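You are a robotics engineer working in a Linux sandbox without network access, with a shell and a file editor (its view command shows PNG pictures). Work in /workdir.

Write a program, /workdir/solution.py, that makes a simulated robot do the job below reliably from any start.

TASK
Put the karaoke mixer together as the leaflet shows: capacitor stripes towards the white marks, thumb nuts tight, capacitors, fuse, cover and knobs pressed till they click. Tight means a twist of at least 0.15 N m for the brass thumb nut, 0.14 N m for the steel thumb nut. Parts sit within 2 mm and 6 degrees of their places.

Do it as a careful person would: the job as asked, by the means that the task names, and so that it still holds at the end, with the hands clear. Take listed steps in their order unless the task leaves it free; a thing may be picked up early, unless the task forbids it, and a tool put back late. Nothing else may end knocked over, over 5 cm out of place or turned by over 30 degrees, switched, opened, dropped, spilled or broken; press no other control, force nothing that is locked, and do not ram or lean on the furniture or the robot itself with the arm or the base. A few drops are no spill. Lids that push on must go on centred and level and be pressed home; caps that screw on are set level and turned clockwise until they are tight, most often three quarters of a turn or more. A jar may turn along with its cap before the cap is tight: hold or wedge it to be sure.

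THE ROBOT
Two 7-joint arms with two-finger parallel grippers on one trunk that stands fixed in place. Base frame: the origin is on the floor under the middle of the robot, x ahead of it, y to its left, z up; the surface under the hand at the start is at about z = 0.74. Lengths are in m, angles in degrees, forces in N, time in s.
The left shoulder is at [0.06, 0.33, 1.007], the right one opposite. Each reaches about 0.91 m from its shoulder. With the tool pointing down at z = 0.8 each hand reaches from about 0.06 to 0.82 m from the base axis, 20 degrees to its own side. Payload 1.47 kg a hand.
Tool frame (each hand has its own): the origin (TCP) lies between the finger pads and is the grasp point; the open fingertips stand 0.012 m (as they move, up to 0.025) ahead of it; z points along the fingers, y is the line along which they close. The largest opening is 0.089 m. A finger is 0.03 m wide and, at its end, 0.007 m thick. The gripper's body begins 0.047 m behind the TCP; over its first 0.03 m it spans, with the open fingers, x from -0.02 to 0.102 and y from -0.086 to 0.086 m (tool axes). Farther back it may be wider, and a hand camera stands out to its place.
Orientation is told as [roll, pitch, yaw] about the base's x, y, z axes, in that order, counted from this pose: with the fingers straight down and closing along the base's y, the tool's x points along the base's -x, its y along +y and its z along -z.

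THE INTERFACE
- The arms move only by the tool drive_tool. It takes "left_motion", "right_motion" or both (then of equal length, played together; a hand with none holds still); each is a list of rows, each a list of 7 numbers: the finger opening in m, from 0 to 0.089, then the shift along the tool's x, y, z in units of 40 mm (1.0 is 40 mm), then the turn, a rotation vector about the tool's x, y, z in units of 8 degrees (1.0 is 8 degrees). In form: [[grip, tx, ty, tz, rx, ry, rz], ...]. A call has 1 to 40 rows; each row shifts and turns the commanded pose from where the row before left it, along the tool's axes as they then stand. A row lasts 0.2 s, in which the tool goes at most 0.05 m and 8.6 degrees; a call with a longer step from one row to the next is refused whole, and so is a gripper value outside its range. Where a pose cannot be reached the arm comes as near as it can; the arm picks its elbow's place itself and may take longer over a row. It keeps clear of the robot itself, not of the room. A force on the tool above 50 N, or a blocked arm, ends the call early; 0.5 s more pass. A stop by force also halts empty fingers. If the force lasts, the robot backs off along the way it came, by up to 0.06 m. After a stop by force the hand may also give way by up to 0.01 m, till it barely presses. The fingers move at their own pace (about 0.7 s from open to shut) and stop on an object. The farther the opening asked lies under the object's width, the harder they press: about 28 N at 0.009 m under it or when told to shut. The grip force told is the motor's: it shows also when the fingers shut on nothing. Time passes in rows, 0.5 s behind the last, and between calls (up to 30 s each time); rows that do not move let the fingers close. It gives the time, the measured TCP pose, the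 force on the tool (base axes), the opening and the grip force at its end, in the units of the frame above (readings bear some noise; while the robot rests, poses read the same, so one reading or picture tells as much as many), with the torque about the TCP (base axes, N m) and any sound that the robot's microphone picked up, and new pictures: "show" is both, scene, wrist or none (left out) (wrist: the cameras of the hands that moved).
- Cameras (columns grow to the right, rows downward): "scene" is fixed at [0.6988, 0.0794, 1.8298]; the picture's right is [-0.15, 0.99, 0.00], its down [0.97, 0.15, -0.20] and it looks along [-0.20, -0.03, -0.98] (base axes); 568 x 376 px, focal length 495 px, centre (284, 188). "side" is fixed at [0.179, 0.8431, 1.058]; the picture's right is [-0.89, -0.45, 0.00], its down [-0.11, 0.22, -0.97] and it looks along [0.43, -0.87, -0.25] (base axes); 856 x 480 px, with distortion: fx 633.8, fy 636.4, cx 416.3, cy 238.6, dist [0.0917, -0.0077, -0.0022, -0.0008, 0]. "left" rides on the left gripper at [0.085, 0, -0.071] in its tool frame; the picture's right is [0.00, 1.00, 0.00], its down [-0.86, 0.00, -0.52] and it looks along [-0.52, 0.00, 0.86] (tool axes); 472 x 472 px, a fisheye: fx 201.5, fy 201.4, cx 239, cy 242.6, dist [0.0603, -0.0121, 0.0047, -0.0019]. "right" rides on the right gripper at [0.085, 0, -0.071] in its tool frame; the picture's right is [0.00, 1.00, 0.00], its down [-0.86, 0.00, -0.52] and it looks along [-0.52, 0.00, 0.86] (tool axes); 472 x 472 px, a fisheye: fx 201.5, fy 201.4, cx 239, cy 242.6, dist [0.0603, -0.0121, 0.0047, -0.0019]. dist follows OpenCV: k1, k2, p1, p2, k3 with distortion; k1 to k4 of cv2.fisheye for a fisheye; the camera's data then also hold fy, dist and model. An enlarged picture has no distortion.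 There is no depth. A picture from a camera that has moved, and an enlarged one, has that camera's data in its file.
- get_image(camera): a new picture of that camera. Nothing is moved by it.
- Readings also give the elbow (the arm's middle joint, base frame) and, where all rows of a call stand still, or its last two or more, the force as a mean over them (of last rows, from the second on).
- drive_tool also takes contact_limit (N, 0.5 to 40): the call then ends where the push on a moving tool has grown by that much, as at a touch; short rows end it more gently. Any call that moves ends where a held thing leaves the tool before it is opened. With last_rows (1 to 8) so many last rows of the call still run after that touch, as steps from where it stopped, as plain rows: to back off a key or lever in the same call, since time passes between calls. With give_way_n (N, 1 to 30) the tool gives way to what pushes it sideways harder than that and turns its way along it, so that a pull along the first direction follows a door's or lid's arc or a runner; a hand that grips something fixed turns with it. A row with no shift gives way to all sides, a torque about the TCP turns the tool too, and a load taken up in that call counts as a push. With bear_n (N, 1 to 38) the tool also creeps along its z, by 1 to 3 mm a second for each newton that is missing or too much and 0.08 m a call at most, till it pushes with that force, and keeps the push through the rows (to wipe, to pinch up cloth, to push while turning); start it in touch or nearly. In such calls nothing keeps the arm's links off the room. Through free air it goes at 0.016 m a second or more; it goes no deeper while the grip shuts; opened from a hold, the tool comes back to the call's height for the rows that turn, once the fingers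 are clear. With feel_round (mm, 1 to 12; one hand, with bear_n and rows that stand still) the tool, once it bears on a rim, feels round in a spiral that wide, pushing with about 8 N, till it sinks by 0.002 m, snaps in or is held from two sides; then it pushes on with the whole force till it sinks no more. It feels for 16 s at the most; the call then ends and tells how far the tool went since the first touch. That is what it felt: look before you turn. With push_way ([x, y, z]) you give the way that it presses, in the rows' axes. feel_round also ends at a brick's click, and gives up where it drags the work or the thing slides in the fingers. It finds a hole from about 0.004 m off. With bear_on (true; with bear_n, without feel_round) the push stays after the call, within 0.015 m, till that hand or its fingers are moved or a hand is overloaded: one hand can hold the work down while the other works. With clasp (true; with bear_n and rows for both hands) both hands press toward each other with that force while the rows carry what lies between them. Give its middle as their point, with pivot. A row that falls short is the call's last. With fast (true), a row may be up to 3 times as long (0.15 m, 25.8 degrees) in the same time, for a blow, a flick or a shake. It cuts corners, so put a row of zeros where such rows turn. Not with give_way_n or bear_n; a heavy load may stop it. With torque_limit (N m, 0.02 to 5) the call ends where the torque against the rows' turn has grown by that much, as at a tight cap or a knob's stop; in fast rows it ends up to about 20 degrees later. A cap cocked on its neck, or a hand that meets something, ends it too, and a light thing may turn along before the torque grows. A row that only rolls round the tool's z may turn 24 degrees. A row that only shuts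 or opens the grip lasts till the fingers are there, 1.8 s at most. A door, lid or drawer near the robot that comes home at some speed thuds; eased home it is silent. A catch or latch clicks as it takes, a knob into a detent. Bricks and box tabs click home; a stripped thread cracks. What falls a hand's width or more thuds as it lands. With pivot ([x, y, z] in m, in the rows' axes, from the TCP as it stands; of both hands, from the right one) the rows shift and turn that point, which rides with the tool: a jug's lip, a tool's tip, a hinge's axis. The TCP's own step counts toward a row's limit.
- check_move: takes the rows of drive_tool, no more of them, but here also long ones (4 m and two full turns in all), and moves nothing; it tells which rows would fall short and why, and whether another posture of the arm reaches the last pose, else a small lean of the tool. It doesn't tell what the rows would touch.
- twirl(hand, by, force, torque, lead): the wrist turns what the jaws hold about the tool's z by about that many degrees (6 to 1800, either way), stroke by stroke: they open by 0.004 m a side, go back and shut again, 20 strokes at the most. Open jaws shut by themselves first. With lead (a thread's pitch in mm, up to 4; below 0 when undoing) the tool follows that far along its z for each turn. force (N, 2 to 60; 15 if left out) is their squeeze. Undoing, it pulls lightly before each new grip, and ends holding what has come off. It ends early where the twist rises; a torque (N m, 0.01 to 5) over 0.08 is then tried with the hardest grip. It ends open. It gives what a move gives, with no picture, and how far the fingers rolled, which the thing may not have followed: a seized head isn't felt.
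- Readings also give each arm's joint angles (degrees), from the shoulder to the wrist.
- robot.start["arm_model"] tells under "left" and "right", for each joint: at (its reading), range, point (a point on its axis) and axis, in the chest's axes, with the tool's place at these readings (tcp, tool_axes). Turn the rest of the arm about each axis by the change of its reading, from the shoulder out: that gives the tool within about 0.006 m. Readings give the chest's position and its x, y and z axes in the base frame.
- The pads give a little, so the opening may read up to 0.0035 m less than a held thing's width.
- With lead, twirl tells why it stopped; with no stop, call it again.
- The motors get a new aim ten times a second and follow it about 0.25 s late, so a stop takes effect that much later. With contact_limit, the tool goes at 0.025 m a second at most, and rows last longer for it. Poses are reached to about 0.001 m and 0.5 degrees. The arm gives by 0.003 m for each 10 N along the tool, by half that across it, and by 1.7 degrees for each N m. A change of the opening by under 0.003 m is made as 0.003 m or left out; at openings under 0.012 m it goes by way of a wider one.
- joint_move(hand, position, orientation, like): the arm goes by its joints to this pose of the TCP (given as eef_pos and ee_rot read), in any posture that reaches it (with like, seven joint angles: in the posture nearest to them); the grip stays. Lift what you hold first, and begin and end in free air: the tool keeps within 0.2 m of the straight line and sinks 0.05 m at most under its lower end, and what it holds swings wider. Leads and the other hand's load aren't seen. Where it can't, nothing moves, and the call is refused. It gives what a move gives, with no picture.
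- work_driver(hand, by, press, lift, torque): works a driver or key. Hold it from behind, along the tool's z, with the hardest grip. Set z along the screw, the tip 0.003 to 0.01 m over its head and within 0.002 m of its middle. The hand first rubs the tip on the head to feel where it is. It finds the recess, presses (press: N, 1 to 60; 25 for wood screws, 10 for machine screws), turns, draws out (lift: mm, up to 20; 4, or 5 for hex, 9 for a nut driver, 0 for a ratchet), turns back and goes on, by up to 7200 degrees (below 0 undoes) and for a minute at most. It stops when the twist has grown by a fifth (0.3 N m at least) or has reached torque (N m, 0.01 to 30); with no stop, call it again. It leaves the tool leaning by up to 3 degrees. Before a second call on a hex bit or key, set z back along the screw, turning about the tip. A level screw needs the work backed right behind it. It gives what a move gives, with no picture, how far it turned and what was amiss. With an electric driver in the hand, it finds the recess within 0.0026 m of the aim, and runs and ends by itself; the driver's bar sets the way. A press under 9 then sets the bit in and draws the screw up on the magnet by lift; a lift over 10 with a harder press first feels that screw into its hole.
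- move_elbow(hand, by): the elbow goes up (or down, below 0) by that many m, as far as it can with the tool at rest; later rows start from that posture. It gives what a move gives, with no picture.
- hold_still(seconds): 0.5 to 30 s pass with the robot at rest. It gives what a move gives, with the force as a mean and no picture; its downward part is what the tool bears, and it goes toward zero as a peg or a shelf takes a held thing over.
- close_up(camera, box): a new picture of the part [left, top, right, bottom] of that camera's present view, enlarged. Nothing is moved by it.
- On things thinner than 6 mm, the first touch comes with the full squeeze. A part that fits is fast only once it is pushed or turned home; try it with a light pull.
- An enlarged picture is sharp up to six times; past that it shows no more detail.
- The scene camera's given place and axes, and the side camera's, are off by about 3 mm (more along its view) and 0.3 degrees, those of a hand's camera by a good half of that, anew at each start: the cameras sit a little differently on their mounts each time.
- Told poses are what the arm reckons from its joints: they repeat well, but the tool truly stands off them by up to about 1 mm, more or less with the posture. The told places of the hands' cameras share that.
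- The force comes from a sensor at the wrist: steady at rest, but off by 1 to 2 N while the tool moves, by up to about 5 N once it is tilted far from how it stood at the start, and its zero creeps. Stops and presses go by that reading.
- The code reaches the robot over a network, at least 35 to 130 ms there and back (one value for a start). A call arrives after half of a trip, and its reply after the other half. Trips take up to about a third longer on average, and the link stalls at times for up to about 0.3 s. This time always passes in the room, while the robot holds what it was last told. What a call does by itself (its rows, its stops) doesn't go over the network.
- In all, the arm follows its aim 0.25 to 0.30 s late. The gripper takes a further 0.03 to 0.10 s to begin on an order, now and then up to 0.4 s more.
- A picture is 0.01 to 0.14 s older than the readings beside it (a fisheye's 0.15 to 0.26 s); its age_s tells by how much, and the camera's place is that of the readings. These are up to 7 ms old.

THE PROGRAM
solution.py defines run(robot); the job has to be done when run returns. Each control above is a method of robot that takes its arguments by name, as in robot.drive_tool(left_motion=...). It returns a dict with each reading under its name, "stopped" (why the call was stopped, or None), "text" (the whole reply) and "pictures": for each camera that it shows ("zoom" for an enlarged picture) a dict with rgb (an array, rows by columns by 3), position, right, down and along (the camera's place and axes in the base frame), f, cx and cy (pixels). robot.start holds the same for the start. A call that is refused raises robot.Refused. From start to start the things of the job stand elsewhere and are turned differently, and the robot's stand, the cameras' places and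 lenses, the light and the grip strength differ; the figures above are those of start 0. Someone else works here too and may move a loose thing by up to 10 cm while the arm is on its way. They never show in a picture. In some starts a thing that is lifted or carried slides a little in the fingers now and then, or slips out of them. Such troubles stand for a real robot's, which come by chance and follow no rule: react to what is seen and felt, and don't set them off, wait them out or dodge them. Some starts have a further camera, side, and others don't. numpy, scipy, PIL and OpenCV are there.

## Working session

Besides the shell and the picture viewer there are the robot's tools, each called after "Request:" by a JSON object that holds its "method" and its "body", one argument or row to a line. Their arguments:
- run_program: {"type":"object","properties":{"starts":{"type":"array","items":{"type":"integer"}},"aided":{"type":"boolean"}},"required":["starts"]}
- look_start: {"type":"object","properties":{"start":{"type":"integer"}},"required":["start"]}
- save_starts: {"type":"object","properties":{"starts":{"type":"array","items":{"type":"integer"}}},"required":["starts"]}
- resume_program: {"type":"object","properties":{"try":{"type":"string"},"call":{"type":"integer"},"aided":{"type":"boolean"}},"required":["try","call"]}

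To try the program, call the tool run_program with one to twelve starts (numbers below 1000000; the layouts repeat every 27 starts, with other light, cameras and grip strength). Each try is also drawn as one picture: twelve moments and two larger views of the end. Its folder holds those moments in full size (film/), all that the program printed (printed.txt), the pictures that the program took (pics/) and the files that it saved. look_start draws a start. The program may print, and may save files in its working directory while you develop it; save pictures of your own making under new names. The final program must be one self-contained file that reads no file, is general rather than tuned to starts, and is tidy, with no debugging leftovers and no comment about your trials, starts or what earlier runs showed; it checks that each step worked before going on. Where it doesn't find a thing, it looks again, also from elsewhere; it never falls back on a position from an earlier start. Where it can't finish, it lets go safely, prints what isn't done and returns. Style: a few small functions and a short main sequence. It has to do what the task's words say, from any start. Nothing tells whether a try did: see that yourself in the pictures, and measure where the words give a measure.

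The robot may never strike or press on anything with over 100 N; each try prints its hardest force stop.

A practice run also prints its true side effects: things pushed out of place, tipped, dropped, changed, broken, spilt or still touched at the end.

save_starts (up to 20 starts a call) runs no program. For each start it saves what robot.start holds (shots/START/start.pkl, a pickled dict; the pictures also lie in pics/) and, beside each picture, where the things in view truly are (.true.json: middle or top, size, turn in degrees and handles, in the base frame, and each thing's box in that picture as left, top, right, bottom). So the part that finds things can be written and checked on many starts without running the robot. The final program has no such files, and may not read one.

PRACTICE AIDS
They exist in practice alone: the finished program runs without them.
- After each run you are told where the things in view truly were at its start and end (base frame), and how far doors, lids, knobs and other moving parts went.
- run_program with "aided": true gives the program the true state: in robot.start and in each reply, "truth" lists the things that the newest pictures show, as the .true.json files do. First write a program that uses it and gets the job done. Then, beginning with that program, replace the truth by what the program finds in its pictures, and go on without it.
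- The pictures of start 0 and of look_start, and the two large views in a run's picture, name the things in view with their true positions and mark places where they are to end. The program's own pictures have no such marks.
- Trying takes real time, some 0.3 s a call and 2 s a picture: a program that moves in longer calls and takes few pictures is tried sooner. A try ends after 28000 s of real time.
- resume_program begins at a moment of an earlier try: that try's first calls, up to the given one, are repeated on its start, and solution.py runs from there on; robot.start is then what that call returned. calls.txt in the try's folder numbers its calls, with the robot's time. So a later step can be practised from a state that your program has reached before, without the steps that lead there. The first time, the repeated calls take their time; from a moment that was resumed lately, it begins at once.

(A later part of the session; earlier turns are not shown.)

```bash
cd /workdir && cat src/d_arm.py src/e_world.py src/f_plan.py
```

```text
# ---------------------------------------------------------------- the arms

DOWN = np.diag([-1.0, 1.0, -1.0, 1.0])
STILL = [0.0] * 6
CAMERA = block(93.5, 0, 35, 32, -99, -66)
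TIP = np.vstack([np.linspace(*ends, 12) for ends in (  # the outline that a wide open fingertip shows to the camera
    ((-14.65, 44.4, 0), (-14.65, 44.4, 8)), ((-10, 44.4, 10.58), (10, 44.4, 10.58)),
    ((15, 47.6, 10.45), (15, 50.8, 10.45)), ((15, 52, 8), (15, 52, 0)))])


def tool_pose(place, yaw, lean=(0, 0, 0)):
    return shift(*place) @ turn(*lean) @ turn(z=yaw) @ DOWN


def yaw_of(poses):
    return bearing([poses[..., 1, 1] - poses[..., 0, 0], -poses[..., 1, 0] - poses[..., 0, 1]])


def lean_of(pose):
    return turn_of(pose @ DOWN @ turn(z=-yaw_of(pose)))


def fingertip(width):
    """How far the fingertips stand ahead of the tool's origin at this opening."""
    return np.interp(width, [0, 20, 30, 50, 70, 88.8], [24.8, 25.6, 25.2, 23, 18.8, 12.4])


def hand(width):
    tip = fingertip(width)
    finger = ((1.1, 29, 2.2, 38.5, 1.7), (4.75, 29.4, 5.1, 38.5, 0.9), (9.6, 29, 4.6, 38.5, 17.5),
              (10, 30, 20, 55, 39), (15, 30, 40, 70, 53), (22 - width / 19, 30, 64 - width / 9.5, 100, 68))
    return [*[block(0, side * (width / 2 + y), broad, thick, tip - start, tip - end)
              for side in (-1, 1) for y, broad, thick, start, end in finger],
            block(4, 0, 48, 98, -130, -47), block(-42, 0, 24, 34, -118, -81), drum(0, 0, 90, -300, -130)]


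@cache
def skin(width):
    """Points all over the hand, closest on the fingers."""
    *blocks, wrist = hand(width)
    points = [faces(solid, 4 if solid.half[1] < 3 else 8) for solid in (*blocks, CAMERA)]
    return np.vstack([*points, rims(wrist, 8)[:, :3]])


class Arm:
    def __init__(self, robot, name):
        self.robot, self.name, self.side = robot, name, 1 if name == "left" else -1
        model = robot.start["arm_model"][name]
        self.shoulder = 1000 * np.add(robot.start["chest position"], model["point"][0])
        self.roll_sense = -np.sign(np.dot(model["axis"][6], model["tool_axes"][2]))
        self.aim = self.home = tool_pose((400, 420 * self.side, 950), 45 * self.side)
        self.opening, self.clicks = 89, 0
        self.read(robot.start)
        self.lens = robot.start["pictures"][name]
        self.mount = inverse(self.pose) @ camera_pose(self.lens)
        self.load = None    # the part in the fingers, with its pose in the tool's frame
        self.source = None  # the pose from which that part was taken
        self.level = None   # how an upright tool stood in the tool's frame when the part was gripped
        self.shunned = []   # poses at which something went wrong

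    def read(self, reply):
        self.pose = shift(*np.multiply(reply[self.name + "_eef_pos"], 1000))
        self.pose[:3, :3] = Rotation.from_euler("xyz", reply[self.name + "_ee_rot"], degrees=True).as_matrix()
        self.pose = self.pose @ DOWN
        self.width = 1000 * reply[self.name + "_gripper_width"]
        self.elbow = np.multiply(reply[self.name + "_elbow"], 1000)
        self.joints = reply[self.name + "_joint angles"]
        self.roll = 180 + self.roll_sense * self.joints[6]
        self.clicks += any(sound in str(reply.get("heard")) for sound in ("snap", "click"))
        return reply

    def roll_at(self, poses):
        """The last joint's angle at these poses: 0 and 360 are its stops, with the camera towards the shoulder."""
        return (yaw_of(poses) - bearing((poses[..., :3, 3] - self.shoulder).T).T) % 360

    def strain(self, poses):
        """A cost that grows near a shunned pose, the end of the reach, the last joint's stops and a straight wrist."""
        axis = poses[..., :3, 2]
        way = poses[..., :3, 3] - 247 * axis - self.shoulder
        stretch = np.hypot(length(np.cross(way, axis)) - 76, (way * axis).sum(-1))
        twist = abs(self.roll_at(poses) - 180) + 40 * length(axis[..., :2])
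        outward = (way * axis)[..., :2].sum(-1) / length(way[..., :2])
        shun = sum(8 * np.exp(-(((poses - pose) * (1, 1, 1, 0.02)) ** 2).sum((-1, -2))) for pose in self.shunned)
        return (shun + np.interp(stretch, [180, 260, 590, 632, 645, 900], [100, 0, 0, 6, 100, 999])
                + np.interp(twist, [0, 145, 163, 173], [0, 1, 8, 100]) + np.interp(outward, [0.66, 0.78], [0, 100]))

    def unflip_wrist(self):
        """Brings a wrist that has folded over back to how it was at first, high above the bench."""
        place, yaw = np.array([480, 300 * self.side, 1020]), 90 * self.side
        self.follow(shift(z=100) @ self.pose, tool_pose(place, yaw))
        self.read(self.robot.joint_move(hand=self.name, position=(place / 1000).tolist(), orientation=[0, 0, yaw],
                                        like=self.robot.start[self.name + "_joint angles"]))
        log("UNFLIPPED", self.joints)

    def raise_elbow(self):
        """Lifts an elbow that has swung aside, as the joints would soon run out of range with it there."""
        way = self.pose[:3, 3] - 247 * self.pose[:3, 2] - self.shoulder
        if abs(np.cross(way, self.elbow - self.shoulder)[2]) > 50 * length(way[:2]):
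            self.read(self.robot.move_elbow(hand=self.name, by=0.2))
            log("elbow", REC.last[self.name + "_joint angles"], self.elbow)

    def path(self, goals, step):
        """Poses that lead through the goals, turning the way that keeps the last joint off its stops."""
        poses = [self.pose]
        roll = self.roll + wrapped(self.roll_at(self.pose) - self.roll)
        for goal in goals:
            start = poses[-1]
            lean, yaw, swing = lean_of(start), yaw_of(start), wrapped(yaw_of(goal) - yaw_of(start))
            roll += swing - bearing(goal[:3, 3] - self.shoulder) + bearing(start[:3, 3] - self.shoulder)
            if not -10 < roll < 370:
                swing, roll = swing + roll % 360 - roll, roll % 360
            way, sway = goal[:3, 3] - start[:3, 3], lean_of(goal) - lean
            count = int(max(length(way) / step, (length(sway) + abs(swing)) / 8.3) + 0.999)
            poses += [tool_pose(start[:3, 3] + way * t, yaw + swing * t, lean + sway * t)
                      for t in np.linspace(0, 1, count + 1)[1:]]
        return poses

    def bulk(self):
        """Points on the hand and on what it holds, in the tool's frame."""
        return np.vstack([skin(round(max(self.width, self.opening))), *([self.load.region()] if self.load else [])])

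    def holds(self):
        return self.width > self.opening + 3

    def drive(self, rows, **options):
        for first in range(0, len(rows), 40):
            motion = [[float(value) for value in (self.opening / 1000, *row)] for row in rows[first:first + 40]]
            reply = self.read(self.robot.drive_tool(**{self.name + "_motion": motion}, **options))
            if self.load and not self.holds():
                raise Setback(f"the {self.load.kind.name} left the fingers")
            if reply["stopped"]:
                break
        return reply

    def follow(self, *goals, step=45, **options):
        poses, self.aim = self.path(goals, step), goals[-1]
        steps = [inverse(a) @ b for a, b in zip(poses, poses[1:])]
        return self.drive([[*(each[:3, 3] / 40), *(turn_of(each) / 8)] for each in steps] + [STILL], **options)

    def move(self, *goals, step=45):
        """Goes through the goals in free air, and makes sure that it arrives."""
        stopped = self.follow(*goals, step=step)["stopped"]
        if not stopped and near(self.pose, goals[-1], 25, 10) and not near(self.pose, goals[-1], 4, 3):
            self.follow(goals[-1])
        if not near(self.pose, goals[-1], 4, 3):
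            if self.joints[5] < 0:
                self.unflip_wrist()
            raise Setback(f"the {self.name} hand did not get to its place")

    def set_fingers(self, opening):
        self.opening = round(np.clip(opening, 0, 89))
        self.drive([STILL])

    def look(self, regions, blockers=()):
        """Enlarged pictures of these regions, each given by some points, once the arm is at rest."""
        self.read(self.robot.hold_still(seconds=0.5))
        blockers = [(hand(self.width), self.pose), *blockers]
        return [View(self.close_up(points), self.pose @ self.mount, blockers) for points in regions]

    def look_at_tips(self):
        """The outline of each wide open fingertip and a view of it, both in the tool's frame."""
        self.set_fingers(89)
        return [(tip, View(self.close_up(apply(self.pose, tip)), self.mount, [])) for tip in (TIP * (1, -1, 1), TIP)]

    def close_up(self, points):
        seen, lens = apply(inverse(self.pose @ self.mount), points), self.lens
        flat = np.clip(seen[:, :2] / np.maximum(seen[:, 2:], 1), -1.3, 1.3)
        square = (flat.max(0) + flat.min(0)) / 2 + CUBE[::2, :2] * np.clip(np.ptp(flat, axis=0).max() / 2, 0.15, 0.85)
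        matrix = np.array([[lens["f"], 0, lens["cx"]], [0, lens["fy"], lens["cy"]], [0, 0, 1]])
        box = np.sort(cv2.fisheye.distortPoints(square[None], matrix, np.array(lens["dist"]))[0], 0)[1:3]
        box = np.clip(box, 0, lens["rgb"].shape[1::-1]).round().astype(int).ravel().tolist()
        return self.robot.close_up(camera=self.name, box=box)["pictures"]["zoom"]


# ---------------------------------------------------------------- the bench

MAP_CORNER, MAP_SIZE = np.array([150, -800]), np.array([1000, 1600])
PLAIN, FAINT = 0.42, 0.3  # the least agreement at which a thing counts as seen: anywhere, and where it is expected


@dataclass(eq=False)
class Thing:
    kind: Kind
    pose: np.ndarray

    def body(self):
        return self.kind.solids, self.pose

    def region(self, margin=0):
        return apply(self.pose, corners(self.kind.solids) + margin * CUBE)

    def settled(self):
        """Whether it rests on the bench in the usual way."""
        return np.allclose(self.pose[2], (shift(z=BENCH) @ rests(self.kind)[0])[2], atol=0.05)

    def regions(self, margin):
        """What to take pictures of: a small thing as a whole, a long one by halves."""
        region = self.region(margin)
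        halves = [(region + end.mean(0)) / 2 for end in (region[:4], region[4:])]
        return halves if self.kind.solids[0].half[0] > 50 else [region]


def cells(points):
    x, y = (np.clip(points[..., axis] - MAP_CORNER[axis] + 0.5, 0, MAP_SIZE[axis] - 1).astype(int) for axis in (0, 1))
    return x, y


def relief(bodies):
    """A map of the heights of these bodies (solids, pose) over the bench, with a cell for each mm."""
    shapes = [apply(pose, rims(solid, 2)[:, :3] if solid.round else corners([solid]))
              for solids, pose in bodies for solid in solids]
    heights = np.zeros(MAP_SIZE, np.float32)
    for points in sorted(shapes, key=lambda points: points[:, 2].max()):
        hull = cv2.convexHull(np.int32(points[:, 1::-1] - MAP_CORNER[::-1] + 0.5))
        cv2.fillConvexPoly(heights, hull, points[:, 2].max() - BENCH)
    return heights


def overturned(kind):
    return shift(z=corners(kind.solids)[-1, 2]) @ turn(x=180)


def rests(kind, count=4):
    """How a thing of this kind may rest, the usual way first: on its foot, on so many sides, on its top."""
    if kind is LEAFLET:
        return [turn(z=-90) @ turn(x=75)]
    half = corners(kind.solids)[-1]
    sides = [shift(z=half[k % 2]) @ turn(y=90) @ turn(z=90 * k) for k in range(count) if half[0] < 50]
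    top = [overturned(kind)] if kind in (CAPACITOR, HEAT_SINK, KNOB, BIG_KNOB, RADIO) else []
    return sides if kind is FUSE else [np.eye(4), *sides, *top]


class Bench:
    """The arms, and all that they know of the things before them."""

    def __init__(self, robot):
        self.arms = [Arm(robot, "left"), Arm(robot, "right")]
        self.things, self.backdrop, self.refuted = [], [], []
        self.clutter = np.zeros(MAP_SIZE, np.uint8)
        self.ground = []        # places where things have stood, so that there is bench between them
        self.fallen = set()     # the kinds of which one has left the fingers
        self.todo = list(STEPS)
        self.chassis = CHASSIS  # with all that has been fitted to it
        self.span = 375         # how far the kit spreads along the wall from the middle of its leaflet

    def known(self, kind):
        return [thing for thing in self.things if thing.kind is kind]

    @property
    def mixer(self):
        return self.known(self.chassis)[0]

    def tick_off(self):
        """Notes that the first step is done: its part belongs to the mixer from now on."""
        step, mixer = self.todo.pop(0), self.mixer
        solids = [solid._replace(middle=tuple(np.add(solid.middle, step.seat))) for solid in step.kind.solids]
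        self.chassis = mixer.kind = replace(self.chassis, solids=self.chassis.solids + solids)

    def bodies(self, but=None):
        return [thing.body() for thing in self.things if thing is not but and thing.kind is not LEAFLET] + self.backdrop

    def neighbours(self):
        """The room to leave for other leaflets: along the wall on the right, beyond the last part that lies there."""
        if not self.backdrop:
            return []
        (_, leaflet), (_, ground) = self.backdrop
        x, y, _ = apply(inverse(ground), [thing.pose[:3, 3] for thing in self.things]).T
        self.span = x[y > -50].max(initial=self.span)
        return [(SHEET, leaflet @ shift(self.span + middle)) for middle in (260, 680)]

    def missing(self):
        kinds = [self.chassis, LEAFLET] + [step.kind for step in self.todo]
        for thing in self.things + [arm.load for arm in self.arms if arm.load]:
            kinds.remove(thing.kind)
        return kinds

    def vacant(self, x, y, z):
        """Whether no known thing lies over this point."""
        return in_sight(self.bodies(), np.array([x, y, 2000]), np.array([[x, y, z + 2]]))[0]

    def doubt(self, thing):
        """What speaks against a find: a close look has refuted it before, it lies oddly, or far from the kit."""
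        place = thing.pose[:3, 3]
        refuted = sum(each.kind is thing.kind and length(each.pose[:3, 3] - place) < 15
                      and each.pose[2, :3] @ thing.pose[2, :3] > 0.7 for each in self.refuted)
        return 0.15 * refuted + 0.05 * (not thing.settled()) + max(0, abs(place[1]) - 450) / 1000

    def credible(self, found):
        """Those of these finds (agreement, thing) that are plain and still missing, the surest first."""
        for score, thing in best_first((score - self.doubt(thing), thing) for score, thing in found):
            x, y, z = thing.region().mean(0)
            if score > PLAIN and thing.kind in self.missing() and self.vacant(x, y, BENCH if thing.settled() else z):
                log("found", thing.kind.name, round(score, 2), thing.pose[:3, 3], round(bearing(thing.pose[:, 1]) - 90), thing.settled() or thing.pose[:3, 2] * 57)
                yield thing

    def find(self, kinds, views):
        """Notes the missing things of these kinds that the views show settled on the bench."""
        found = [(score, Thing(kind, pose)) for kind in dict.fromkeys(self.missing()) if kind in kinds
                 for score, pose in search(kind, rests(kind)[0], BENCH, views, self.vacant)]
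        for thing in self.credible(found):
            self.things.append(thing)
            self.ground += list(thing.region()[:, :2])
            bodies = [thing.body()]
            if thing.kind is LEAFLET:
                bodies = self.backdrop = [(SHEET, thing.pose), (WALL, thing.pose @ turn(x=-75))]
            for view in views:
                view.block(bodies)

    def find_fallen(self, kind, views):
        """Notes a thing that may also lie on its side, on other things or aslant, if half of the views show it."""
        def possible(x, y, z):
            borne = x > front if z < BENCH + 8 else not self.vacant(x, y, z - 9 - max(kind.solids[0].half) / 5)
            shown = np.mean([view.inside(view.project((x, y, z))) for view in views]) >= 0.5
            return borne and shown and self.vacant(x, y, z)

        front = np.min(self.ground, 0)[0] - 50
        ways = product(rests(kind, 4 // (kind.symmetry or 4)), np.arange(BENCH, BENCH + 50, 6))
        found = best_first(each for rest, floor in ways for each in search(kind, rest, floor, views, possible)[:2])
        for _, level in found[:6]:
            score, aslant = tumble(kind, level, views)
            if near(aslant, level, 50, 50):
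                found.append((score - 0.06, aslant))  # a freer fit always agrees a little better
        self.things += islice(self.credible((score, Thing(kind, pose)) for score, pose in found), 1)

    def find_clutter(self, views):
        """Notes where the views show something other than the bench, the known things and their shadows."""
        places = grid(750, 4) + (640, 0, BENCH)
        seen, bare = np.zeros((2, len(places)), bool)
        for view in views:
            shown = np.flatnonzero(view.inside(view.project(places)))
            shown = shown[view.unblocked(places[shown])]
            columns, rows = view.project(places[shown]).astype(int).T
            contrast = cv2.morphologyEx(np.log(view.rgb[..., 1] + 10), cv2.MORPH_GRADIENT, np.ones((5, 5)))
            seen[shown] = True
            bare[shown] |= ((contrast < 0.13) & (view.likeness("pale") > 0.5))[rows, columns]
        self.clutter[:] = 0
        self.clutter[cells(places[seen & ~bare])] = 1
        heights = np.minimum(relief(self.bodies()), 50)
        shaded = (cv2.dilate(heights, np.ones((19, 19))) > 0) | (cv2.blur(heights, (71, 71)) > 6)
        specks = cv2.boxFilter(self.clutter, -1, (21, 21), normalize=False) < 9
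        self.clutter = cv2.dilate(self.clutter * ~(shaded | specks), np.ones((13, 13)))


class Terrain:
    """The obstacles on the bench, with ever wider margins around them."""

    def __init__(self, bench, but=None):
        self.heights, self.clutter = relief(bench.bodies(but) + bench.neighbours()), bench.clutter
        self.ground = bench.ground
        self.margins = [(cv2.dilate(self.heights, cv2.getStructuringElement(cv2.MORPH_ELLIPSE, (size, size))), cost)
                        for size, cost in ((1, 12), (5, 6), (11, 2), (23, 0.6))]

    def has_room(self, kind, pose):
        """Whether a thing of this kind stays clear of all others at this pose."""
        low, high = corners(kind.solids)[[0, -1]]
        where = cells(apply(pose, np.mgrid[low[0]:high[0]:30j, low[1]:high[1]:15j, low[2]:high[2]:2j].T))
        return not ((self.margins[1][0][where] > 1) | (self.clutter[where] > 0)).any()

    def clash(self, poses, points):
        """A cost that grows as these points of a hand or a part near an obstacle, for each of its poses."""
        poses = np.float32(shift(z=-BENCH) @ poses)
        places = np.float32(points) @ poses[:, :3, :3].swapaxes(1, 2) + poses[:, None, :3, 3]
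        where, heights = cells(places), places[..., 2]
        costs = sum(cost * np.sqrt(np.maximum(tops[where] - heights, 0).max(1)) for tops, cost in self.margins)
        return costs + np.sqrt((self.clutter[where] * (heights < 35)).sum(1))


# ---------------------------------------------------------------- getting about

CRUISE = BENCH + 60  # nothing on the bench stands as high


def raised(pose, points):
    return shift(z=max(0, CRUISE - apply(pose, points)[:, 2].min())) @ pose


def lift(arm):
    if apply(arm.pose, arm.bulk())[:, 2].min() < CRUISE - 3:
        arm.move(raised(arm.pose, arm.bulk()), step=15)


def travel(bench, arm, goal):
    """Parks the other arm, then goes up, across and gently down to the goal, round whatever stands in the way."""
    def route(limit, lean):
        bends = [tool_pose((min(end[0, 3], limit), *end[1:3, 3]), yaw_of(end), lean * lean_of(end))
                 for end in (arm.pose, goal)]
        return np.array([raised(pose, points) for pose in arm.path([*bends, goal], 25 if arm.load else 40)])

    other = bench.arms[arm.side > 0]
    if goal is not arm.home and not near(other.pose, other.home, 20, 20):
        travel(bench, other, other.home)
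    lift(arm)
    arm.raise_elbow()
    points, terrain = arm.bulk(), Terrain(bench)
    routes = [route(limit, lean) for lean in (1, 0.4) for limit in range(950, 400, -60)]
    way = min(routes, key=lambda poses: (terrain.clash(poses, points) + arm.strain(poses) / 10 + 0.5).sum())
    arm.move(*way[1:], *[goal + share * (way[-1] - goal) for share in (0.9, 0.6, 0.3, 0.1, 0)])


def overlook(bench, x, y, regions, but=None):
    """Views of these regions from high above this place on the bench, by an empty hand, best that on their side."""
    arm = min(bench.arms, key=lambda arm: (bool(arm.load), -arm.side * regions[0][:, 1].mean()))
    place = np.clip(x, 400, 640), np.clip(y, -425, 425) + 135 * arm.side, 1060
    arm.opening = 89
    travel(bench, arm, tool_pose(place, 90 * arm.side, (-15 * arm.side, 0, 0)))
    return arm.look(regions, bench.bodies(but))


def survey(bench, x):
    """Looks over the whole bench, along a line at this x, for all that is missing."""
    views = []
    for y in (425, 250, 75, -425, -250, -75):
        views += overlook(bench, x, y, [(middle, y, BENCH) + CUBE * (165, 165, 0) for middle in (535, 785)])
    bench.find([bench.chassis], views)
    if bench.things and not bench.backdrop:
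        bench.find([FACE_PLATE, COVER], views)
        bench.find([LEAFLET], views)
    if bench.backdrop:
        bench.find([FACE_PLATE, COVER, BOARD, TRANSFORMER], views)
        if DISC in bench.missing():  # its hub may have passed for a nut
            bench.things = [thing for thing in bench.things if thing.kind is not STEEL_NUT]
        bench.find(set(bench.missing()) - {STEEL_NUT}, views)
        bench.find([STEEL_NUT], views)
        bench.find_clutter(views)


def look_around(bench, thing, sides):
    """Views of the bench all round a thing's place, from above these shifts of it."""
    regions = [(*region.mean(0)[:2], BENCH) + CUBE * (135, 135, 0) for region in thing.regions(40)]
    return [view for side in sides for view in overlook(bench, *thing.pose[:2, 3] + side, regions)]


def look_for_fallen(bench, thing):
    bench.fallen.add(thing.kind)
    bench.find_fallen(thing.kind, look_around(bench, thing, [(0, -150), (0, 150), (-200, 0)]))


def look_for(bench, kind):
    """A thing of this kind. If none is known, looks over the bench from three distances, then for a fallen one."""
    for x in (640, 520, 580):
        if not bench.known(kind):
            survey(bench, x)
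    for y in (0, -270, 270):
        if not bench.known(kind) and bench.backdrop and bench.known(bench.chassis):
            look_for_fallen(bench, Thing(kind, shift(y=y) @ bench.mixer.pose))
    if not bench.known(kind):
        raise DeadEnd(f"no {kind.name} is to be seen")
    return bench.known(kind)[-1]


def recheck(bench, thing):
    """Forgets a thing that is no longer seen at its place, and looks for it anew."""
    bench.things.remove(thing)
    if thing.kind is not bench.chassis:
        bench.refuted.append(thing)
    if thing.kind in bench.fallen:
        look_for_fallen(bench, thing)
    else:
        bench.find([thing.kind], look_around(bench, thing, [(0, 0)]))


def calibrate(bench):
    """Finds how each hand's camera truly sits on its mount, from the fingertips seen before two backgrounds."""
    for arm in bench.arms:
        sights, error = arm.look_at_tips(), 0 * UP
        travel(bench, arm, arm.home)
        sights += arm.look_at_tips()
        for step in (1, 0.5, 0.25, 0.1):
            shifts = error + lattice(10, step)
            error = shifts[sum(view.darkness(tip, shifts, step) for tip, view in sights).argmax()]
        arm.mount = shift(*-error) @ arm.mount
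        log("calibrated", arm.name, error, [view.darkness(tip, error[None], 0.3)[0].round(2) for tip, view in sights])
```

```bash
cd /workdir && cat src/g_grasp.py src/h_steps.py
```

```text
# ---------------------------------------------------------------- choosing a grasp

Grasp = namedtuple("Grasp", "tool width approach opening cost")  # the tool's poses are in the part's frame
Plan = namedtuple("Plan", "cost arm grasp goal direct")
NO_PLAN = Plan(np.inf, None, None, None, False)
PITCHES = (0, -1, 1, -4, 4, -8, 8, -15, 15, -22, 22, -30, 30, 40, 48, 56, 60, 64)
RELAY = 22  # the cost of setting a part down on the way


def upright(pose):
    return pose[2, 2] > 0.7


def tilt(tools):
    return np.degrees(np.arccos(np.clip(-tools[:, 2, 2], -1, 1)))


def pinches(part):
    """How the fingers can close on a part: a frame at the grip point with z upwards, and the width along its y."""
    kind, pose, top = part.kind, part.pose, corners(part.kind.solids)[-1, 2]
    if abs(pose[2, 2]) > 0.7:
        base = shift(*kind.grip) if upright(pose) else overturned(kind) @ shift(z=max(2, top - 18))
        return [(base @ turn(z=yaw), kind.spans[yaw % 180 == 0]) for yaw in range(0, 360, 90 if kind.symmetry else 15)]
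    place = *apply(pose, 0.75 * top * UP)[:2], part.region()[:, 2].min() + 0.2
    base = inverse(pose) @ shift(*place) @ turn(z=bearing(pose[:, 2]))
    across = [(base @ turn(z=yaw), kind.spans[int(abs(pose[2, 0]) > 0.7)]) for yaw in (0, 180)]
    return across + [(base @ shift(-top / 4) @ turn(z=yaw), top) for yaw in (90, 270)]


def stances(part, width, rough):
    """How the hand may come down on a part: (skew, shift of the fingers, opening).

    Askew it reaches farther and keeps off what stands close behind, but only wide parts then stay true in the grip."""
    yield 0, (0, 0, 0), width + 9
    yield 0, (0, 0, 0), width + 5
    if width > 50:
        for way, skew, play in product((-1, 1), range(0, 25 if rough else 13, 4), (9, 21, 33)):
            angle = np.radians(skew)
            opening = min((width + play) / np.cos(angle) + 8 * angle, 89)
            rise = fingertip(width) - fingertip(opening) + opening / 2 * angle
            up = min(0, 10 - rise)
            aside = (opening / np.cos(angle) - width - 9) / 2 - (15 - up) * np.tan(angle)
            if rise + width / 2 * angle < part.kind.grip[2] + 10:
                for along in (0, -55, 55) if rough else (0,):
                    yield way * skew, (along, way * aside, up), opening
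    elif rough and part.kind.symmetry and upright(part.pose):
        for skew in (-20, -14, -8, 8, 14, 20):
            opening = width + 9 + 0.5 * abs(skew)
            yield skew, (0, 0, opening / 2 * abs(np.radians(skew))), opening


def grasps(part, rough=False):
    """The ways to take a part, with the lowest corner of the fingers a little past its grip point."""
    for level, width in (pinch for pinch in pinches(part) if pinch[1]):
        for (skew, (along, aside, up), opening), pitch in product(stances(part, width, rough), PITCHES):
            side, by_edge, narrow = np.sign(pitch), abs(pitch) == 1, opening < width + 9
            past = 5 if by_edge else 1.5 / max(np.tan(np.radians(abs(pitch))), 0.1)
            tool = shift(side * past) @ turn(y=pitch) @ shift(-15 * side, 0, fingertip(width)) @ DOWN
            shut, approach = shift(along, 0, up) @ turn(x=-0.7 * skew), shift(along, aside, up) @ turn(x=-skew)
            cost = 0.1 * abs(along) + 0.2 * abs(aside) + 0.6 * abs(skew) + 4 * by_edge + 7 * narrow
            yield Grasp(level @ shut @ tool, width, level @ approach @ tool, round(opening), cost)


def picks(bench, terrain, part, ways, goals, lean):
    """The cheapest (cost, arm, grasp) that take the part and lean the hand so much at most at one of the goals."""
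    found = []
    for grasp, arm in product(ways, bench.arms):
        pick = (part.pose @ grasp.approach)[None]
        if (tilt(goals @ grasp.tool) < lean).any() and (strain := arm.strain(pick)[0]) < 100:
            change = np.tanh(length(turn_of(inverse(arm.pose) @ pick[0])) / 30)
            found.append((grasp.cost + strain + change + terrain.clash(pick, skin(grasp.opening))[0], arm, grasp))
    return sorted(found, key=lambda each: each[0])[:120]


def plans(bench, terrain, part, ways, goals, lean):
    """For each goal the cheapest plan that brings the part there by one of these grasps."""
    best = [NO_PLAN] * len(goals)
    for start, arm, grasp in picks(bench, terrain, part, ways, goals, lean):
        places = goals @ grasp.tool
        costs = start + arm.strain(places) + 0.2 * tilt(places)
        for k in np.flatnonzero(costs < [min(plan.cost, 100) for plan in best]):
            cost = costs[k] + terrain.clash(places[[k]], skin(round(grasp.width) + 7))[0]
            best[k] = cheapest([best[k], Plan(cost, arm, grasp, goals[k], False)])
    return sorted((plan for plan in best if plan.arm), key=lambda plan: plan.cost)


def cheapest(some):
    return min(some, key=lambda plan: plan.cost, default=NO_PLAN)


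def seat_plan(bench, terrain, part, step):
    seats = np.array([bench.mixer.pose @ shift(*step.seat) @ turn(z=360 * k / step.turns) for k in range(step.turns)])
    return cheapest(plans(bench, terrain, part, grasps(part), seats, step.lean))._replace(direct=True)


def free_poses(terrain, kind, rest):
    """Poses at which a part could be set down on the bare bench to rest in this way, within easy reach."""
    room = cv2.distanceTransform(np.uint8(terrain.heights + terrain.clutter == 0), cv2.DIST_L2, 3)
    spots = np.array(sorted(grid(440, 35), key=length)) + (520, 0, BENCH)
    spots = spots[(room[cells(spots)] > 38) & (Delaunay(terrain.ground).find_simplex(spots[:, :2]) >= 0)]
    poses = (shift(*spot) @ turn(z=yaw) @ rest for spot in spots for yaw in range(0, 360, 30))
    return np.reshape(list(islice((pose for pose in poses if terrain.has_room(kind, pose)), 120)), (-1, 4, 4))


def relay_plan(bench, terrain, part, step, best):
    """The cheaper of this plan and one that brings the part to a place from which its seat is easy to reach."""
    ways = grasps(part, rough=True) if best.cost > RELAY + 5 else []
    for plan in plans(bench, terrain, part, ways, free_poses(terrain, part.kind, rests(part.kind)[0]), 65):
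        if RELAY + plan.cost + 5 < best.cost:
            onward = seat_plan(bench, terrain, Thing(part.kind, plan.goal), step)
            best = cheapest([best, plan._replace(cost=RELAY + plan.cost + onward.cost)])
    return best


def lay_plans(bench, terrain, part, rest):
    """Plans that lay a fallen part on the bare bench to rest in this way; the fingers may touch down first."""
    goals = shift(z=4) @ free_poses(terrain, part.kind, rest)
    found = plans(bench, terrain, part, grasps(part, rough=True), goals, 65)
    return [plan._replace(goal=shift(z=-4) @ plan.goal) for plan in found]


def rescue_plan(bench, terrain, part, best):
    """The cheapest of this plan, one that rights a fallen part, and one that lays it so that it can be righted."""
    usual, *others = rests(part.kind)
    best, headings = cheapest([best, *lay_plans(bench, terrain, part, usual)]), []
    stages = [plan for rest in others for plan in lay_plans(bench, terrain, part, rest)]
    for plan in sorted(stages, key=lambda plan: plan.cost):
        if RELAY + plan.cost + 5 < best.cost and all(heading @ plan.goal[:3, 2] < 0.9 for heading in headings):
            headings.append(plan.goal[:3, 2])
            onward = cheapest(lay_plans(bench, terrain, Thing(part.kind, plan.goal), usual))
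            best = cheapest([best, plan._replace(cost=RELAY + plan.cost + min(onward.cost, 2 * RELAY))])
    return best


def choose(bench, part, step):
    """A plan that brings the part to its seat, or a stage nearer. The first grip on a fallen part is inexact."""
    terrain = Terrain(bench, part)
    best = seat_plan(bench, terrain, part, step)
    if part.settled():
        best = relay_plan(bench, terrain, part, step, best)
    else:
        best = rescue_plan(bench, terrain, part, best._replace(cost=best.cost + 15))
    if best.cost > 100:
        recheck(bench, part)
        raise Setback("no hand can get at it")
    log("plan", best.arm.name, round(best.cost, 1), "direct" if best.direct else (best.goal[:3, 3], round(best.goal[2, 2])), "yaw", round(yaw_of(part.pose @ best.grasp.tool)), round(yaw_of(best.goal @ best.grasp.tool)), "lean", lean_of(part.pose @ best.grasp.approach)[:2], best.grasp.opening)
    return best


def pull_plan(bench):
    """A plan that draws the chassis to where an upright hand reaches all studs; None if it does so now."""
    def strain(pose):
        studs = [apply(pose, step.seat) + 30 * UP for step in STEPS if step.torque]
        return sum(min(arm.strain(tool_pose(stud, 180)) for arm in bench.arms) for stud in studs)

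    mixer, terrain, rim = bench.mixer, Terrain(bench, bench.mixer), rims(CHASSIS.solids[0], 4)[:, :3]
    goals = np.array([shift(*way) @ mixer.pose @ turn(z=yaw) for way in grid(42, 7) for yaw in (-8, 0, 8)])
    goals = goals[[strain(goal) + RELAY < strain(mixer.pose) and terrain.has_room(CHASSIS, goal) for goal in goals]]
    best = cheapest(plan._replace(cost=plan.cost + strain(plan.goal) + terrain.clash(plan.goal[None], rim)[0])
                    for plan in plans(bench, terrain, mixer, grasps(mixer), goals, 30))
    return best if best.cost < 100 else None


# ---------------------------------------------------------------- handling the parts

def inspect(bench, arm, thing):
    """Measures a thing from close by. If it is not there, looks around for it."""
    score, pose = sharpen(thing.kind, thing.pose, arm.look(thing.regions(14), bench.bodies(thing)), 3, 5)
    log("inspect", thing.kind.name, round(score, 2), (pose - thing.pose)[:3, 3], turn_of(pose @ inverse(thing.pose))[2].round(1))
    if score < (thing.kind.sure if thing.settled() else PLAIN + 0.03):
        recheck(bench, thing)
        raise Setback(f"the {thing.kind.name} is not where it was seen")
    thing.pose = pose


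def hover(bench, part, planner):
    """Brings a hand over a part and measures it from there; gives the plan that the planner then has for it."""
    plan = planner()
    for _ in range(3):
        arm, before = plan.arm, part.pose @ plan.grasp.approach
        arm.opening = max(plan.grasp.opening, 66)
        travel(bench, arm, shift(z=CRUISE - BENCH - part.kind.grip[2] / 2) @ before)
        inspect(bench, arm, part)
        plan = planner() or plan
        if plan.arm is arm and near(before, part.pose @ plan.grasp.approach, 9, 12):
            return plan
    raise Setback("its place stays unclear")


def grip(arm, part, grasp):
    """Goes down round a part and closes the fingers on it; gives the part's pose in the tool's frame."""
    pick = part.pose @ grasp.approach
    depth = part.region()[:, 2].max() - apply(pick, skin(grasp.opening))[:, 2].min()
    arm.opening = grasp.opening
    up = part.pose[:3, 2] if upright(part.pose) else UP
    arm.move(shift(*up * (min(depth, 25) + 4)) @ pick, step=12)
    arm.follow(shift(z=0 if upright(part.pose) else -2.5) @ pick, contact_limit=4)
    log("at pick", (inverse(pick) @ arm.pose)[:3, 3])
    if (arm.pose - pick)[2, 3] > 2.5:
        raise Setback("the fingers met something on the way down")
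    arm.set_fingers(grasp.width - 11)
    log("gripped", round(arm.width, 1), grasp.width)
    if not -4 < arm.width - grasp.width < 2 + 0.13 * grasp.width:
        raise Setback("the fingers did not close on it")
    arm.level = inverse(arm.pose) @ tool_pose(apply(arm.pose, 20 * UP), yaw_of(arm.pose))
    return shift(*(inverse(arm.pose) @ pick)[:3, 3] * (1, 0, 1)) @ inverse(grasp.tool)


def held(arm):
    return Thing(arm.load.kind, arm.pose @ arm.load.pose)


def measure_load(arm, views):
    """Measures how the part sits in the fingers: a long one in full, a small one along the bench that it stood on.

    Gives how far a small one seems to have shifted, as its one view does not tell that from a slide downwards."""
    part, frame, small = held(arm), arm.pose @ arm.level, len(views) == 1
    if small:
        pose = slide(part.kind, part.pose, views, frame, (3, 0, 0.02, 0, 0.05, 0))[1]
    else:
        pose = slide(part.kind, part.pose, views, frame, (3, 1, 3.5, 3, 3, 0.3), (4, 3, 3, *REACHES))[1]
    log("in hand" if part.pose[2, 3] > 750 else "at grip", 0, (inverse(frame) @ (pose - part.pose))[:3, 3], turn_of(inverse(arm.pose) @ pose @ inverse(arm.load.pose)), agreement(part.kind.solids, part.kind.mark, pose, views)[0].round(2), round(arm.width, 1))
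    arm.load.pose = inverse(arm.pose) @ pose
    return small * length((pose - part.pose)[:3, 3])


def let_go(arm):
    arm.load = None
    arm.set_fingers(arm.width + 8)
    lift(arm)


def lower(arm, goal):
    """Goes slowly down to a little under the goal, or to a touch."""
    arm.follow(shift(z=-2) @ goal, step=3, contact_limit=4)
    log("lowered", (arm.pose - goal)[:3, 3])


def push(arm, force, **options):
    """Builds up this force downwards and eases off. A hard push aims a little inwards, as the arm gives outwards."""
    inwards = (arm.shoulder - arm.pose[:3, 3]) * (1, 1, 0)
    way = (((0.2 if force > 10 else 0) * inwards / length(inwards) - UP) @ arm.pose[:3, :3]).tolist()
    log("before", arm.pose[:3, 3], REC.last[arm.name + "_force"])
    arm.drive([STILL] * 10, bear_n=force, push_way=way, **options)
    log("bore", force, options, arm.pose[:3, 3], REC.last[arm.name + "_force"])
    arm.drive([STILL] * 4, bear_n=1, push_way=way)
    log("eased", arm.pose[:3, 3], REC.last[arm.name + "_force"])


def set_down(bench, arm, goal):
    """Puts the part in the fingers on the bench."""
    place = goal @ inverse(arm.load.pose)
    travel(bench, arm, shift(z=35) @ place)
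    lower(arm, shift(z=-10) @ place)
    bench.things.append(Thing(arm.load.kind, goal))
    let_go(arm)


def fetch(bench, step):
    """Takes the part for a step in a grip that suits its seat; gives the arm, and the seat on the mixer."""
    for _ in range(4):
        part = look_for(bench, step.kind)
        plan = hover(bench, part, lambda: choose(bench, part, step))
        arm, hold = plan.arm, grip(plan.arm, part, plan.grasp)
        arm.load, arm.source = Thing(part.kind, hold), part.pose
        bench.things.remove(part)
        if plan.direct:
            measure_load(arm, arm.look(held(arm).regions(12)))
            return arm, inverse(bench.mixer.pose) @ plan.goal
        set_down(bench, arm, plan.goal)
    raise Setback("no grip on it suits its seat")


def free_hands(bench):
    """Looks for a part that has fallen, sets down one that is still held, and lifts the hands clear."""
    for arm in bench.arms:
        if arm.load and not arm.holds():
            lost, arm.load = held(arm), None
            look_for_fallen(bench, lost)
        elif arm.load:
            terrain = Terrain(bench)
            goals = np.array([*free_poses(terrain, arm.load.kind, rests(arm.load.kind)[0]), arm.source])
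            places = goals @ inverse(arm.load.pose)
            costs = arm.strain(places) + terrain.clash(places, skin(round(arm.width) + 7))
            set_down(bench, arm, goals[costs.argmin()])
        elif arm.pose[2, 3] < CRUISE + 10:
            let_go(arm)


# ---------------------------------------------------------------- fitting the parts

def measure_mixer(bench, views, part):
    """The pose of the mixer as these views show it, with this part before it; None if they do not show it."""
    mixer, views = bench.mixer, [view.behind([part.body()]) for view in views]
    score, pose = sharpen(replace(mixer.kind, mark=None), mixer.pose, views, 5, 5)
    log("mixer", round(score, 2), (pose - mixer.pose)[:3, 3], turn_of(pose @ inverse(mixer.pose))[2].round(1))
    if score < FAINT:
        return None
    mixer.pose = pose
    return fit(*mixer.body(), views, (3, 3, 2, 0.01, 0.01, 2))


def line_up(bench, arm, step, seat):
    """Measures the part in the fingers and the mixer, and brings one just over the other.

    Gives the tool's pose for the part at home. A wide part is first held aside, as it would hide the mixer."""
    gap = step.entry - step.seat[2]
    aside = -90 if step.kind.spans[1] > 50 else 0
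    travel(bench, arm, shift(aside, 0, gap + 8) @ bench.mixer.pose @ seat @ inverse(arm.load.pose))
    views = arm.look([*held(arm).regions(12), bench.mixer.region()], bench.bodies(bench.mixer))
    if measure_load(arm, views[:-1]) > 0.9:
        raise Setback("it has slid in the fingers")
    mixer = measure_mixer(bench, views, held(arm))
    if mixer is None:
        recheck(bench, bench.mixer)
        raise Setback("the mixer is not where it was seen")
    goal = mixer @ seat @ inverse(arm.load.pose)
    arm.move(shift(z=gap + 8) @ goal, shift(z=gap + 2) @ goal, step=5)
    return goal


def sink(arm, step, goal):
    """Brings the part in the fingers down into its seat, with a push and by feeling round if it needs that."""
    def is_in():
        return arm.clicks or (arm.pose - goal)[2, 3] < (8.5 if step.torque else 1.8)

    arm.clicks = 0
    lower(arm, goal)
    for options in ({}, {}, {"feel_round": 3}):
        if not is_in():
            push(arm, step.force or 8, **options)
        if not is_in():
            lower(arm, shift(z=(goal - arm.pose)[2, 3]) @ arm.pose)
    log("SUNK", arm.clicks, (arm.pose - goal)[:3, 3])
    if not is_in():
        raise Setback("it does not go into its seat")
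    if step.force and not arm.clicks:
        push(arm, step.force)


def screw(arm, step, goal):
    """Turns a thumb nut down; tells whether the twist has reached the step's torque."""
    arm.load = None
    for _ in range(6):
        reply = arm.read(arm.robot.twirl(hand=arm.name, by=720, force=15, torque=step.torque, lead=0.6))
        log("twirled", (arm.pose - goal)[:3, 3], yaw_of(arm.pose).round(), yaw_of(goal).round(), arm.roll, arm.width)
        if "rose to the torque" in reply["text"]:
            return True
        arm.opening = step.kind.spans[0] + 9
        arm.follow(shift(z=1.5) @ goal)
    return False


def press_top(bench, arm, step):
    """Presses on the top of a part at its seat, with shut fingers; tells whether it has clicked."""
    top, yaw = apply(bench.mixer.pose, step.seat + corners(step.kind.solids)[-1] * UP), yaw_of(arm.pose)
    arm.opening = 0
    travel(bench, arm, tool_pose(top + 38 * UP, yaw))
    lower(arm, tool_pose(top + 24 * UP, yaw))
    push(arm, 34)
    log("top press", arm.clicks, arm.pose[2, 3] - top[2] - 24)
    lift(arm)
    return arm.clicks > 0


def is_seated(bench, step, seat, look):
    """Whether the views that this look gives of some regions show the part at its seat."""
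    kind, part = step.kind, Thing(step.kind, bench.mixer.pose @ seat)
    views = look([*part.regions(14), bench.mixer.region()])
    mixer = measure_mixer(bench, views, part)
    home = part.pose if mixer is None else mixer @ seat
    score, pose = slide(kind, home, views[:-1], home, (0.1, 0.1, 3, 0.1, 0.1, 1 if kind.symmetry else 0))
    log("CHECK", kind.name, 0, (inverse(home) @ pose)[:3, 3], turn_of(inverse(home) @ pose), score.round(2))
    return score > FAINT and near(pose, home, 3.5, 8)


def confirm(bench, arm, step, seat):
    """Makes sure that the part is at its seat; looks a second time from high above if in doubt."""
    arm.opening = 66
    arm.follow(shift(z=10) @ arm.pose)
    part = Thing(step.kind, bench.mixer.pose @ seat)
    looks = (lambda regions: arm.look(regions, bench.bodies(bench.mixer)),
             lambda regions: overlook(bench, *part.pose[:2, 3] - (120, 0), regions, bench.mixer))
    if not any(is_seated(bench, step, seat, look) for look in looks):
        look_for_fallen(bench, part)
        raise Setback("it is not to be seen at its seat")


def reject(bench, kind, pose):
    """Notes a part that has to come out again. One that has fallen before and has like ends may be upside down."""
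    wrong_way = kind in bench.fallen & {CAPACITOR, BRASS_NUT, STEEL_NUT}
    bench.things.append(Thing(kind, pose @ overturned(kind) if wrong_way else pose))
    bench.fallen.add(kind)


def install(bench):
    """Fetches the part for the next step, seats and fastens it, and checks that it is home."""
    step = bench.todo[0]
    log("=====", step.kind.name, save(bench))
    look_for(bench, bench.chassis)
    arm, seat = fetch(bench, step)
    goal = line_up(bench, arm, step, seat)
    sink(arm, step, goal)
    loose = step.torque and not screw(arm, step, goal)
    let_go(arm)
    if loose or step.force and not (arm.clicks or press_top(bench, arm, step)):
        reject(bench, step.kind, bench.mixer.pose @ seat)
        raise Setback("it does not get tight" if loose else "it does not click")
    confirm(bench, arm, step, seat)
    bench.tick_off()


def prepare(bench):
    """Looks over the bench, and draws the chassis nearer by its middle rib if its studs are too far off."""
    look_for(bench, LEAFLET)
    look_for(bench, CHASSIS)
    log("missing", [k.name for k in bench.missing()], save(bench))
    if pull_plan(bench):
        plan = hover(bench, bench.mixer, lambda: pull_plan(bench))
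        log("pull", (plan.goal - bench.mixer.pose)[:3, 3], plan.cost)
        arm, hold = plan.arm, grip(plan.arm, bench.mixer, plan.grasp)
        goal = plan.goal @ inverse(hold)
        arm.follow(shift(z=3) @ arm.pose, shift(z=3) @ goal, goal, contact_limit=25)
        log("pulled", (arm.pose - goal)[:3, 3], REC.last[arm.name + "_force"])
        bench.mixer.pose = shift(*(arm.pose - goal)[:2, 3]) @ plan.goal
        let_go(arm)
        inspect(bench, arm, bench.mixer)


def park(bench):
    for arm in sorted(bench.arms, key=lambda arm: arm.pose[2, 3]):
        travel(bench, arm, arm.home)


def attempt(robot, bench, action):
    """Does the action with free hands, and tries again after a setback; tells whether it worked."""
    for tries_left in range(11, -1, -1):
        try:
            free_hands(bench)
            action(bench)
            return True
        except (Setback, robot.Refused) as setback:
            log("SETBACK", setback)
            if isinstance(setback, DeadEnd) or not tries_left:
                print("Cannot go on:", setback)
                return False
            for arm in bench.arms:
                arm.shunned.append(arm.aim)


def run(robot):
    bench = Bench(robot)
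    going = attempt(robot, bench, calibrate) and attempt(robot, bench, prepare)
    while going and bench.todo:
        going = attempt(robot, bench, install)
    attempt(robot, bench, park)
    log("END", len(bench.todo))
    left = ", ".join(step.kind.name for step in bench.todo)
    print("Not done: " + left if left else "The mixer is put together.")
```

```bash
cd /workdir && ls runs/031_start237/pics | head -40; head -60 runs/031_start237/calls.txt | cut -c1-150; grep -n 'found\|missing\|calib' runs/032_start237/log.txt | head -30; cat runs/031_start237/pics/012_zoom.json
```

```text
000_left.json
000_left.png
000_right.json
000_right.png
000_scene.json
000_scene.png
000_side.json
000_side.png
002_zoom.json
002_zoom.png
003_zoom.json
003_zoom.png
006_zoom.json
006_zoom.png
007_zoom.json
007_zoom.png
010_zoom.json
010_zoom.png
011_zoom.json
011_zoom.png
016_zoom.json
016_zoom.png
017_zoom.json
017_zoom.png
022_zoom.json
022_zoom.png
023_zoom.json
023_zoom.png
026_zoom.json
026_zoom.png
027_zoom.json
027_zoom.png
031_zoom.json
031_zoom.png
032_zoom.json
032_zoom.png
037_zoom.json
037_zoom.png
038_zoom.json
038_zoom.png
1 0.9 s drive_tool
2 1.0 s close_up
3 1.1 s close_up
4 3.9 s drive_tool
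5 4.8 s drive_tool
6 4.9 s close_up
7 5.1 s close_up
8 6.4 s drive_tool
9 6.5 s close_up
10 6.7 s close_up
11 8.3 s move_elbow
12 10.5 s drive_tool
13 11.3 s drive_tool
14 11.5 s close_up
15 11.6 s close_up
16 13.3 s move_elbow
17 16.2 s drive_tool
18 17.3 s hold_still
19 17.4 s close_up
20 17.6 s close_up
21 19.5 s drive_tool
22 20.7 s hold_still
23 20.8 s close_up
24 20.9 s close_up
25 22.9 s drive_tool
26 24.0 s hold_still
27 24.2 s close_up
28 24.3 s close_up
29 27.1 s drive_tool
30 30.0 s drive_tool
31 31.2 s hold_still
32 31.3 s close_up
33 31.4 s close_up
34 33.4 s drive_tool
35 34.6 s hold_still
36 34.7 s close_up
37 34.8 s close_up
38 36.8 s drive_tool
39 37.9 s hold_still
40 38.0 s close_up
41 38.2 s close_up
42 71.7 s drive_tool
43 72.8 s hold_still
44 72.9 s close_up
45 73.1 s close_up
46 75.1 s drive_tool
47 77.2 s drive_tool
48 78.2 s drive_tool
49 80.1 s drive_tool
50 82.0 s drive_tool
51 83.7 s drive_tool
52 84.8 s hold_still
53 84.9 s close_up
54 85.0 s close_up
55 86.8 s move_elbow
56 91.0 s drive_tool
57 92.1 s move_elbow
58 96.5 s drive_tool
59 97.7 s hold_still
60 97.8 s close_up
1:[7 5] calibrated left [ 1.2 -2.2 -2.4] [4.2, 6.56, 6.4, 7.02]
4:[15 11] calibrated right [ 0.1 -1.9 -2.2] [6.68, 3.93, 5.02, 6.83]
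7:[41 38] found chassis 0.73 [ 686.3 -135.8  740. ] -91 True
8:[41 38] found cover 0.74 [ 811. -260.  740.] 90 True
9:[41 38] found face plate 0.72 [803.9 -12.3 740. ] -88 True
10:[41 38] found leaflet 0.59 [ 862.6 -119.4  740. ] -90 True
11:[41 38] found transformer 0.75 [709.2  67.4 740. ] 0 True
12:[41 38] found tone board 0.71 [585.4 171.9 740. ] -93 True
13:[41 38] found radio module 0.83 [ 581.1 -140.2  740. ] -66 True
14:[41 38] found black knob 0.82 [ 635.7 -289.9  740. ] 0 True
15:[41 38] found black knob 0.82 [ 715.4 -293.9  740. ] 0 True
16:[41 38] found black knob 0.81 [ 566.3 -355.   740. ] 0 True
17:[41 38] found brass thumb nut 0.78 [907.  165.6 740. ] 0 True
18:[41 38] found fuse 0.76 [ 739.2 -405.4  742.8] 19 True
19:[41 38] found capacitor 0.7 [ 875.3 -383.8  740. ] 72 True
20:[41 38] found heat sink 0.68 [ 707.3 -355.8  740. ] 1 True
21:[41 38] found silver knob 0.68 [ 690.7 -484.   740. ] 0 True
22:[41 38] found clamp disc 0.67 [727.1 234.7 740. ] 0 True
23:[41 38] found capacitor 0.61 [ 634.8 -354.6  740. ] -165 True
24:[41 38] found steel thumb nut 0.69 [755.  141.6 740. ] 0 True
25:[41 38] found steel thumb nut 0.69 [734.6 297.3 740. ] 0 True
26:[41 38] missing [] 
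80:[131 206] found brass thumb nut 0.76 [627.2  34.3 740. ] 0 True
208:[315 659] found tone board 0.71 [591.9 167.6 740. ] -94 True
243:[383 773] found face plate 0.83 [809.1 -11.4 740. ] -91 Truecat: runs/031_start237/pics/012_zoom.json: No such file or directory
```

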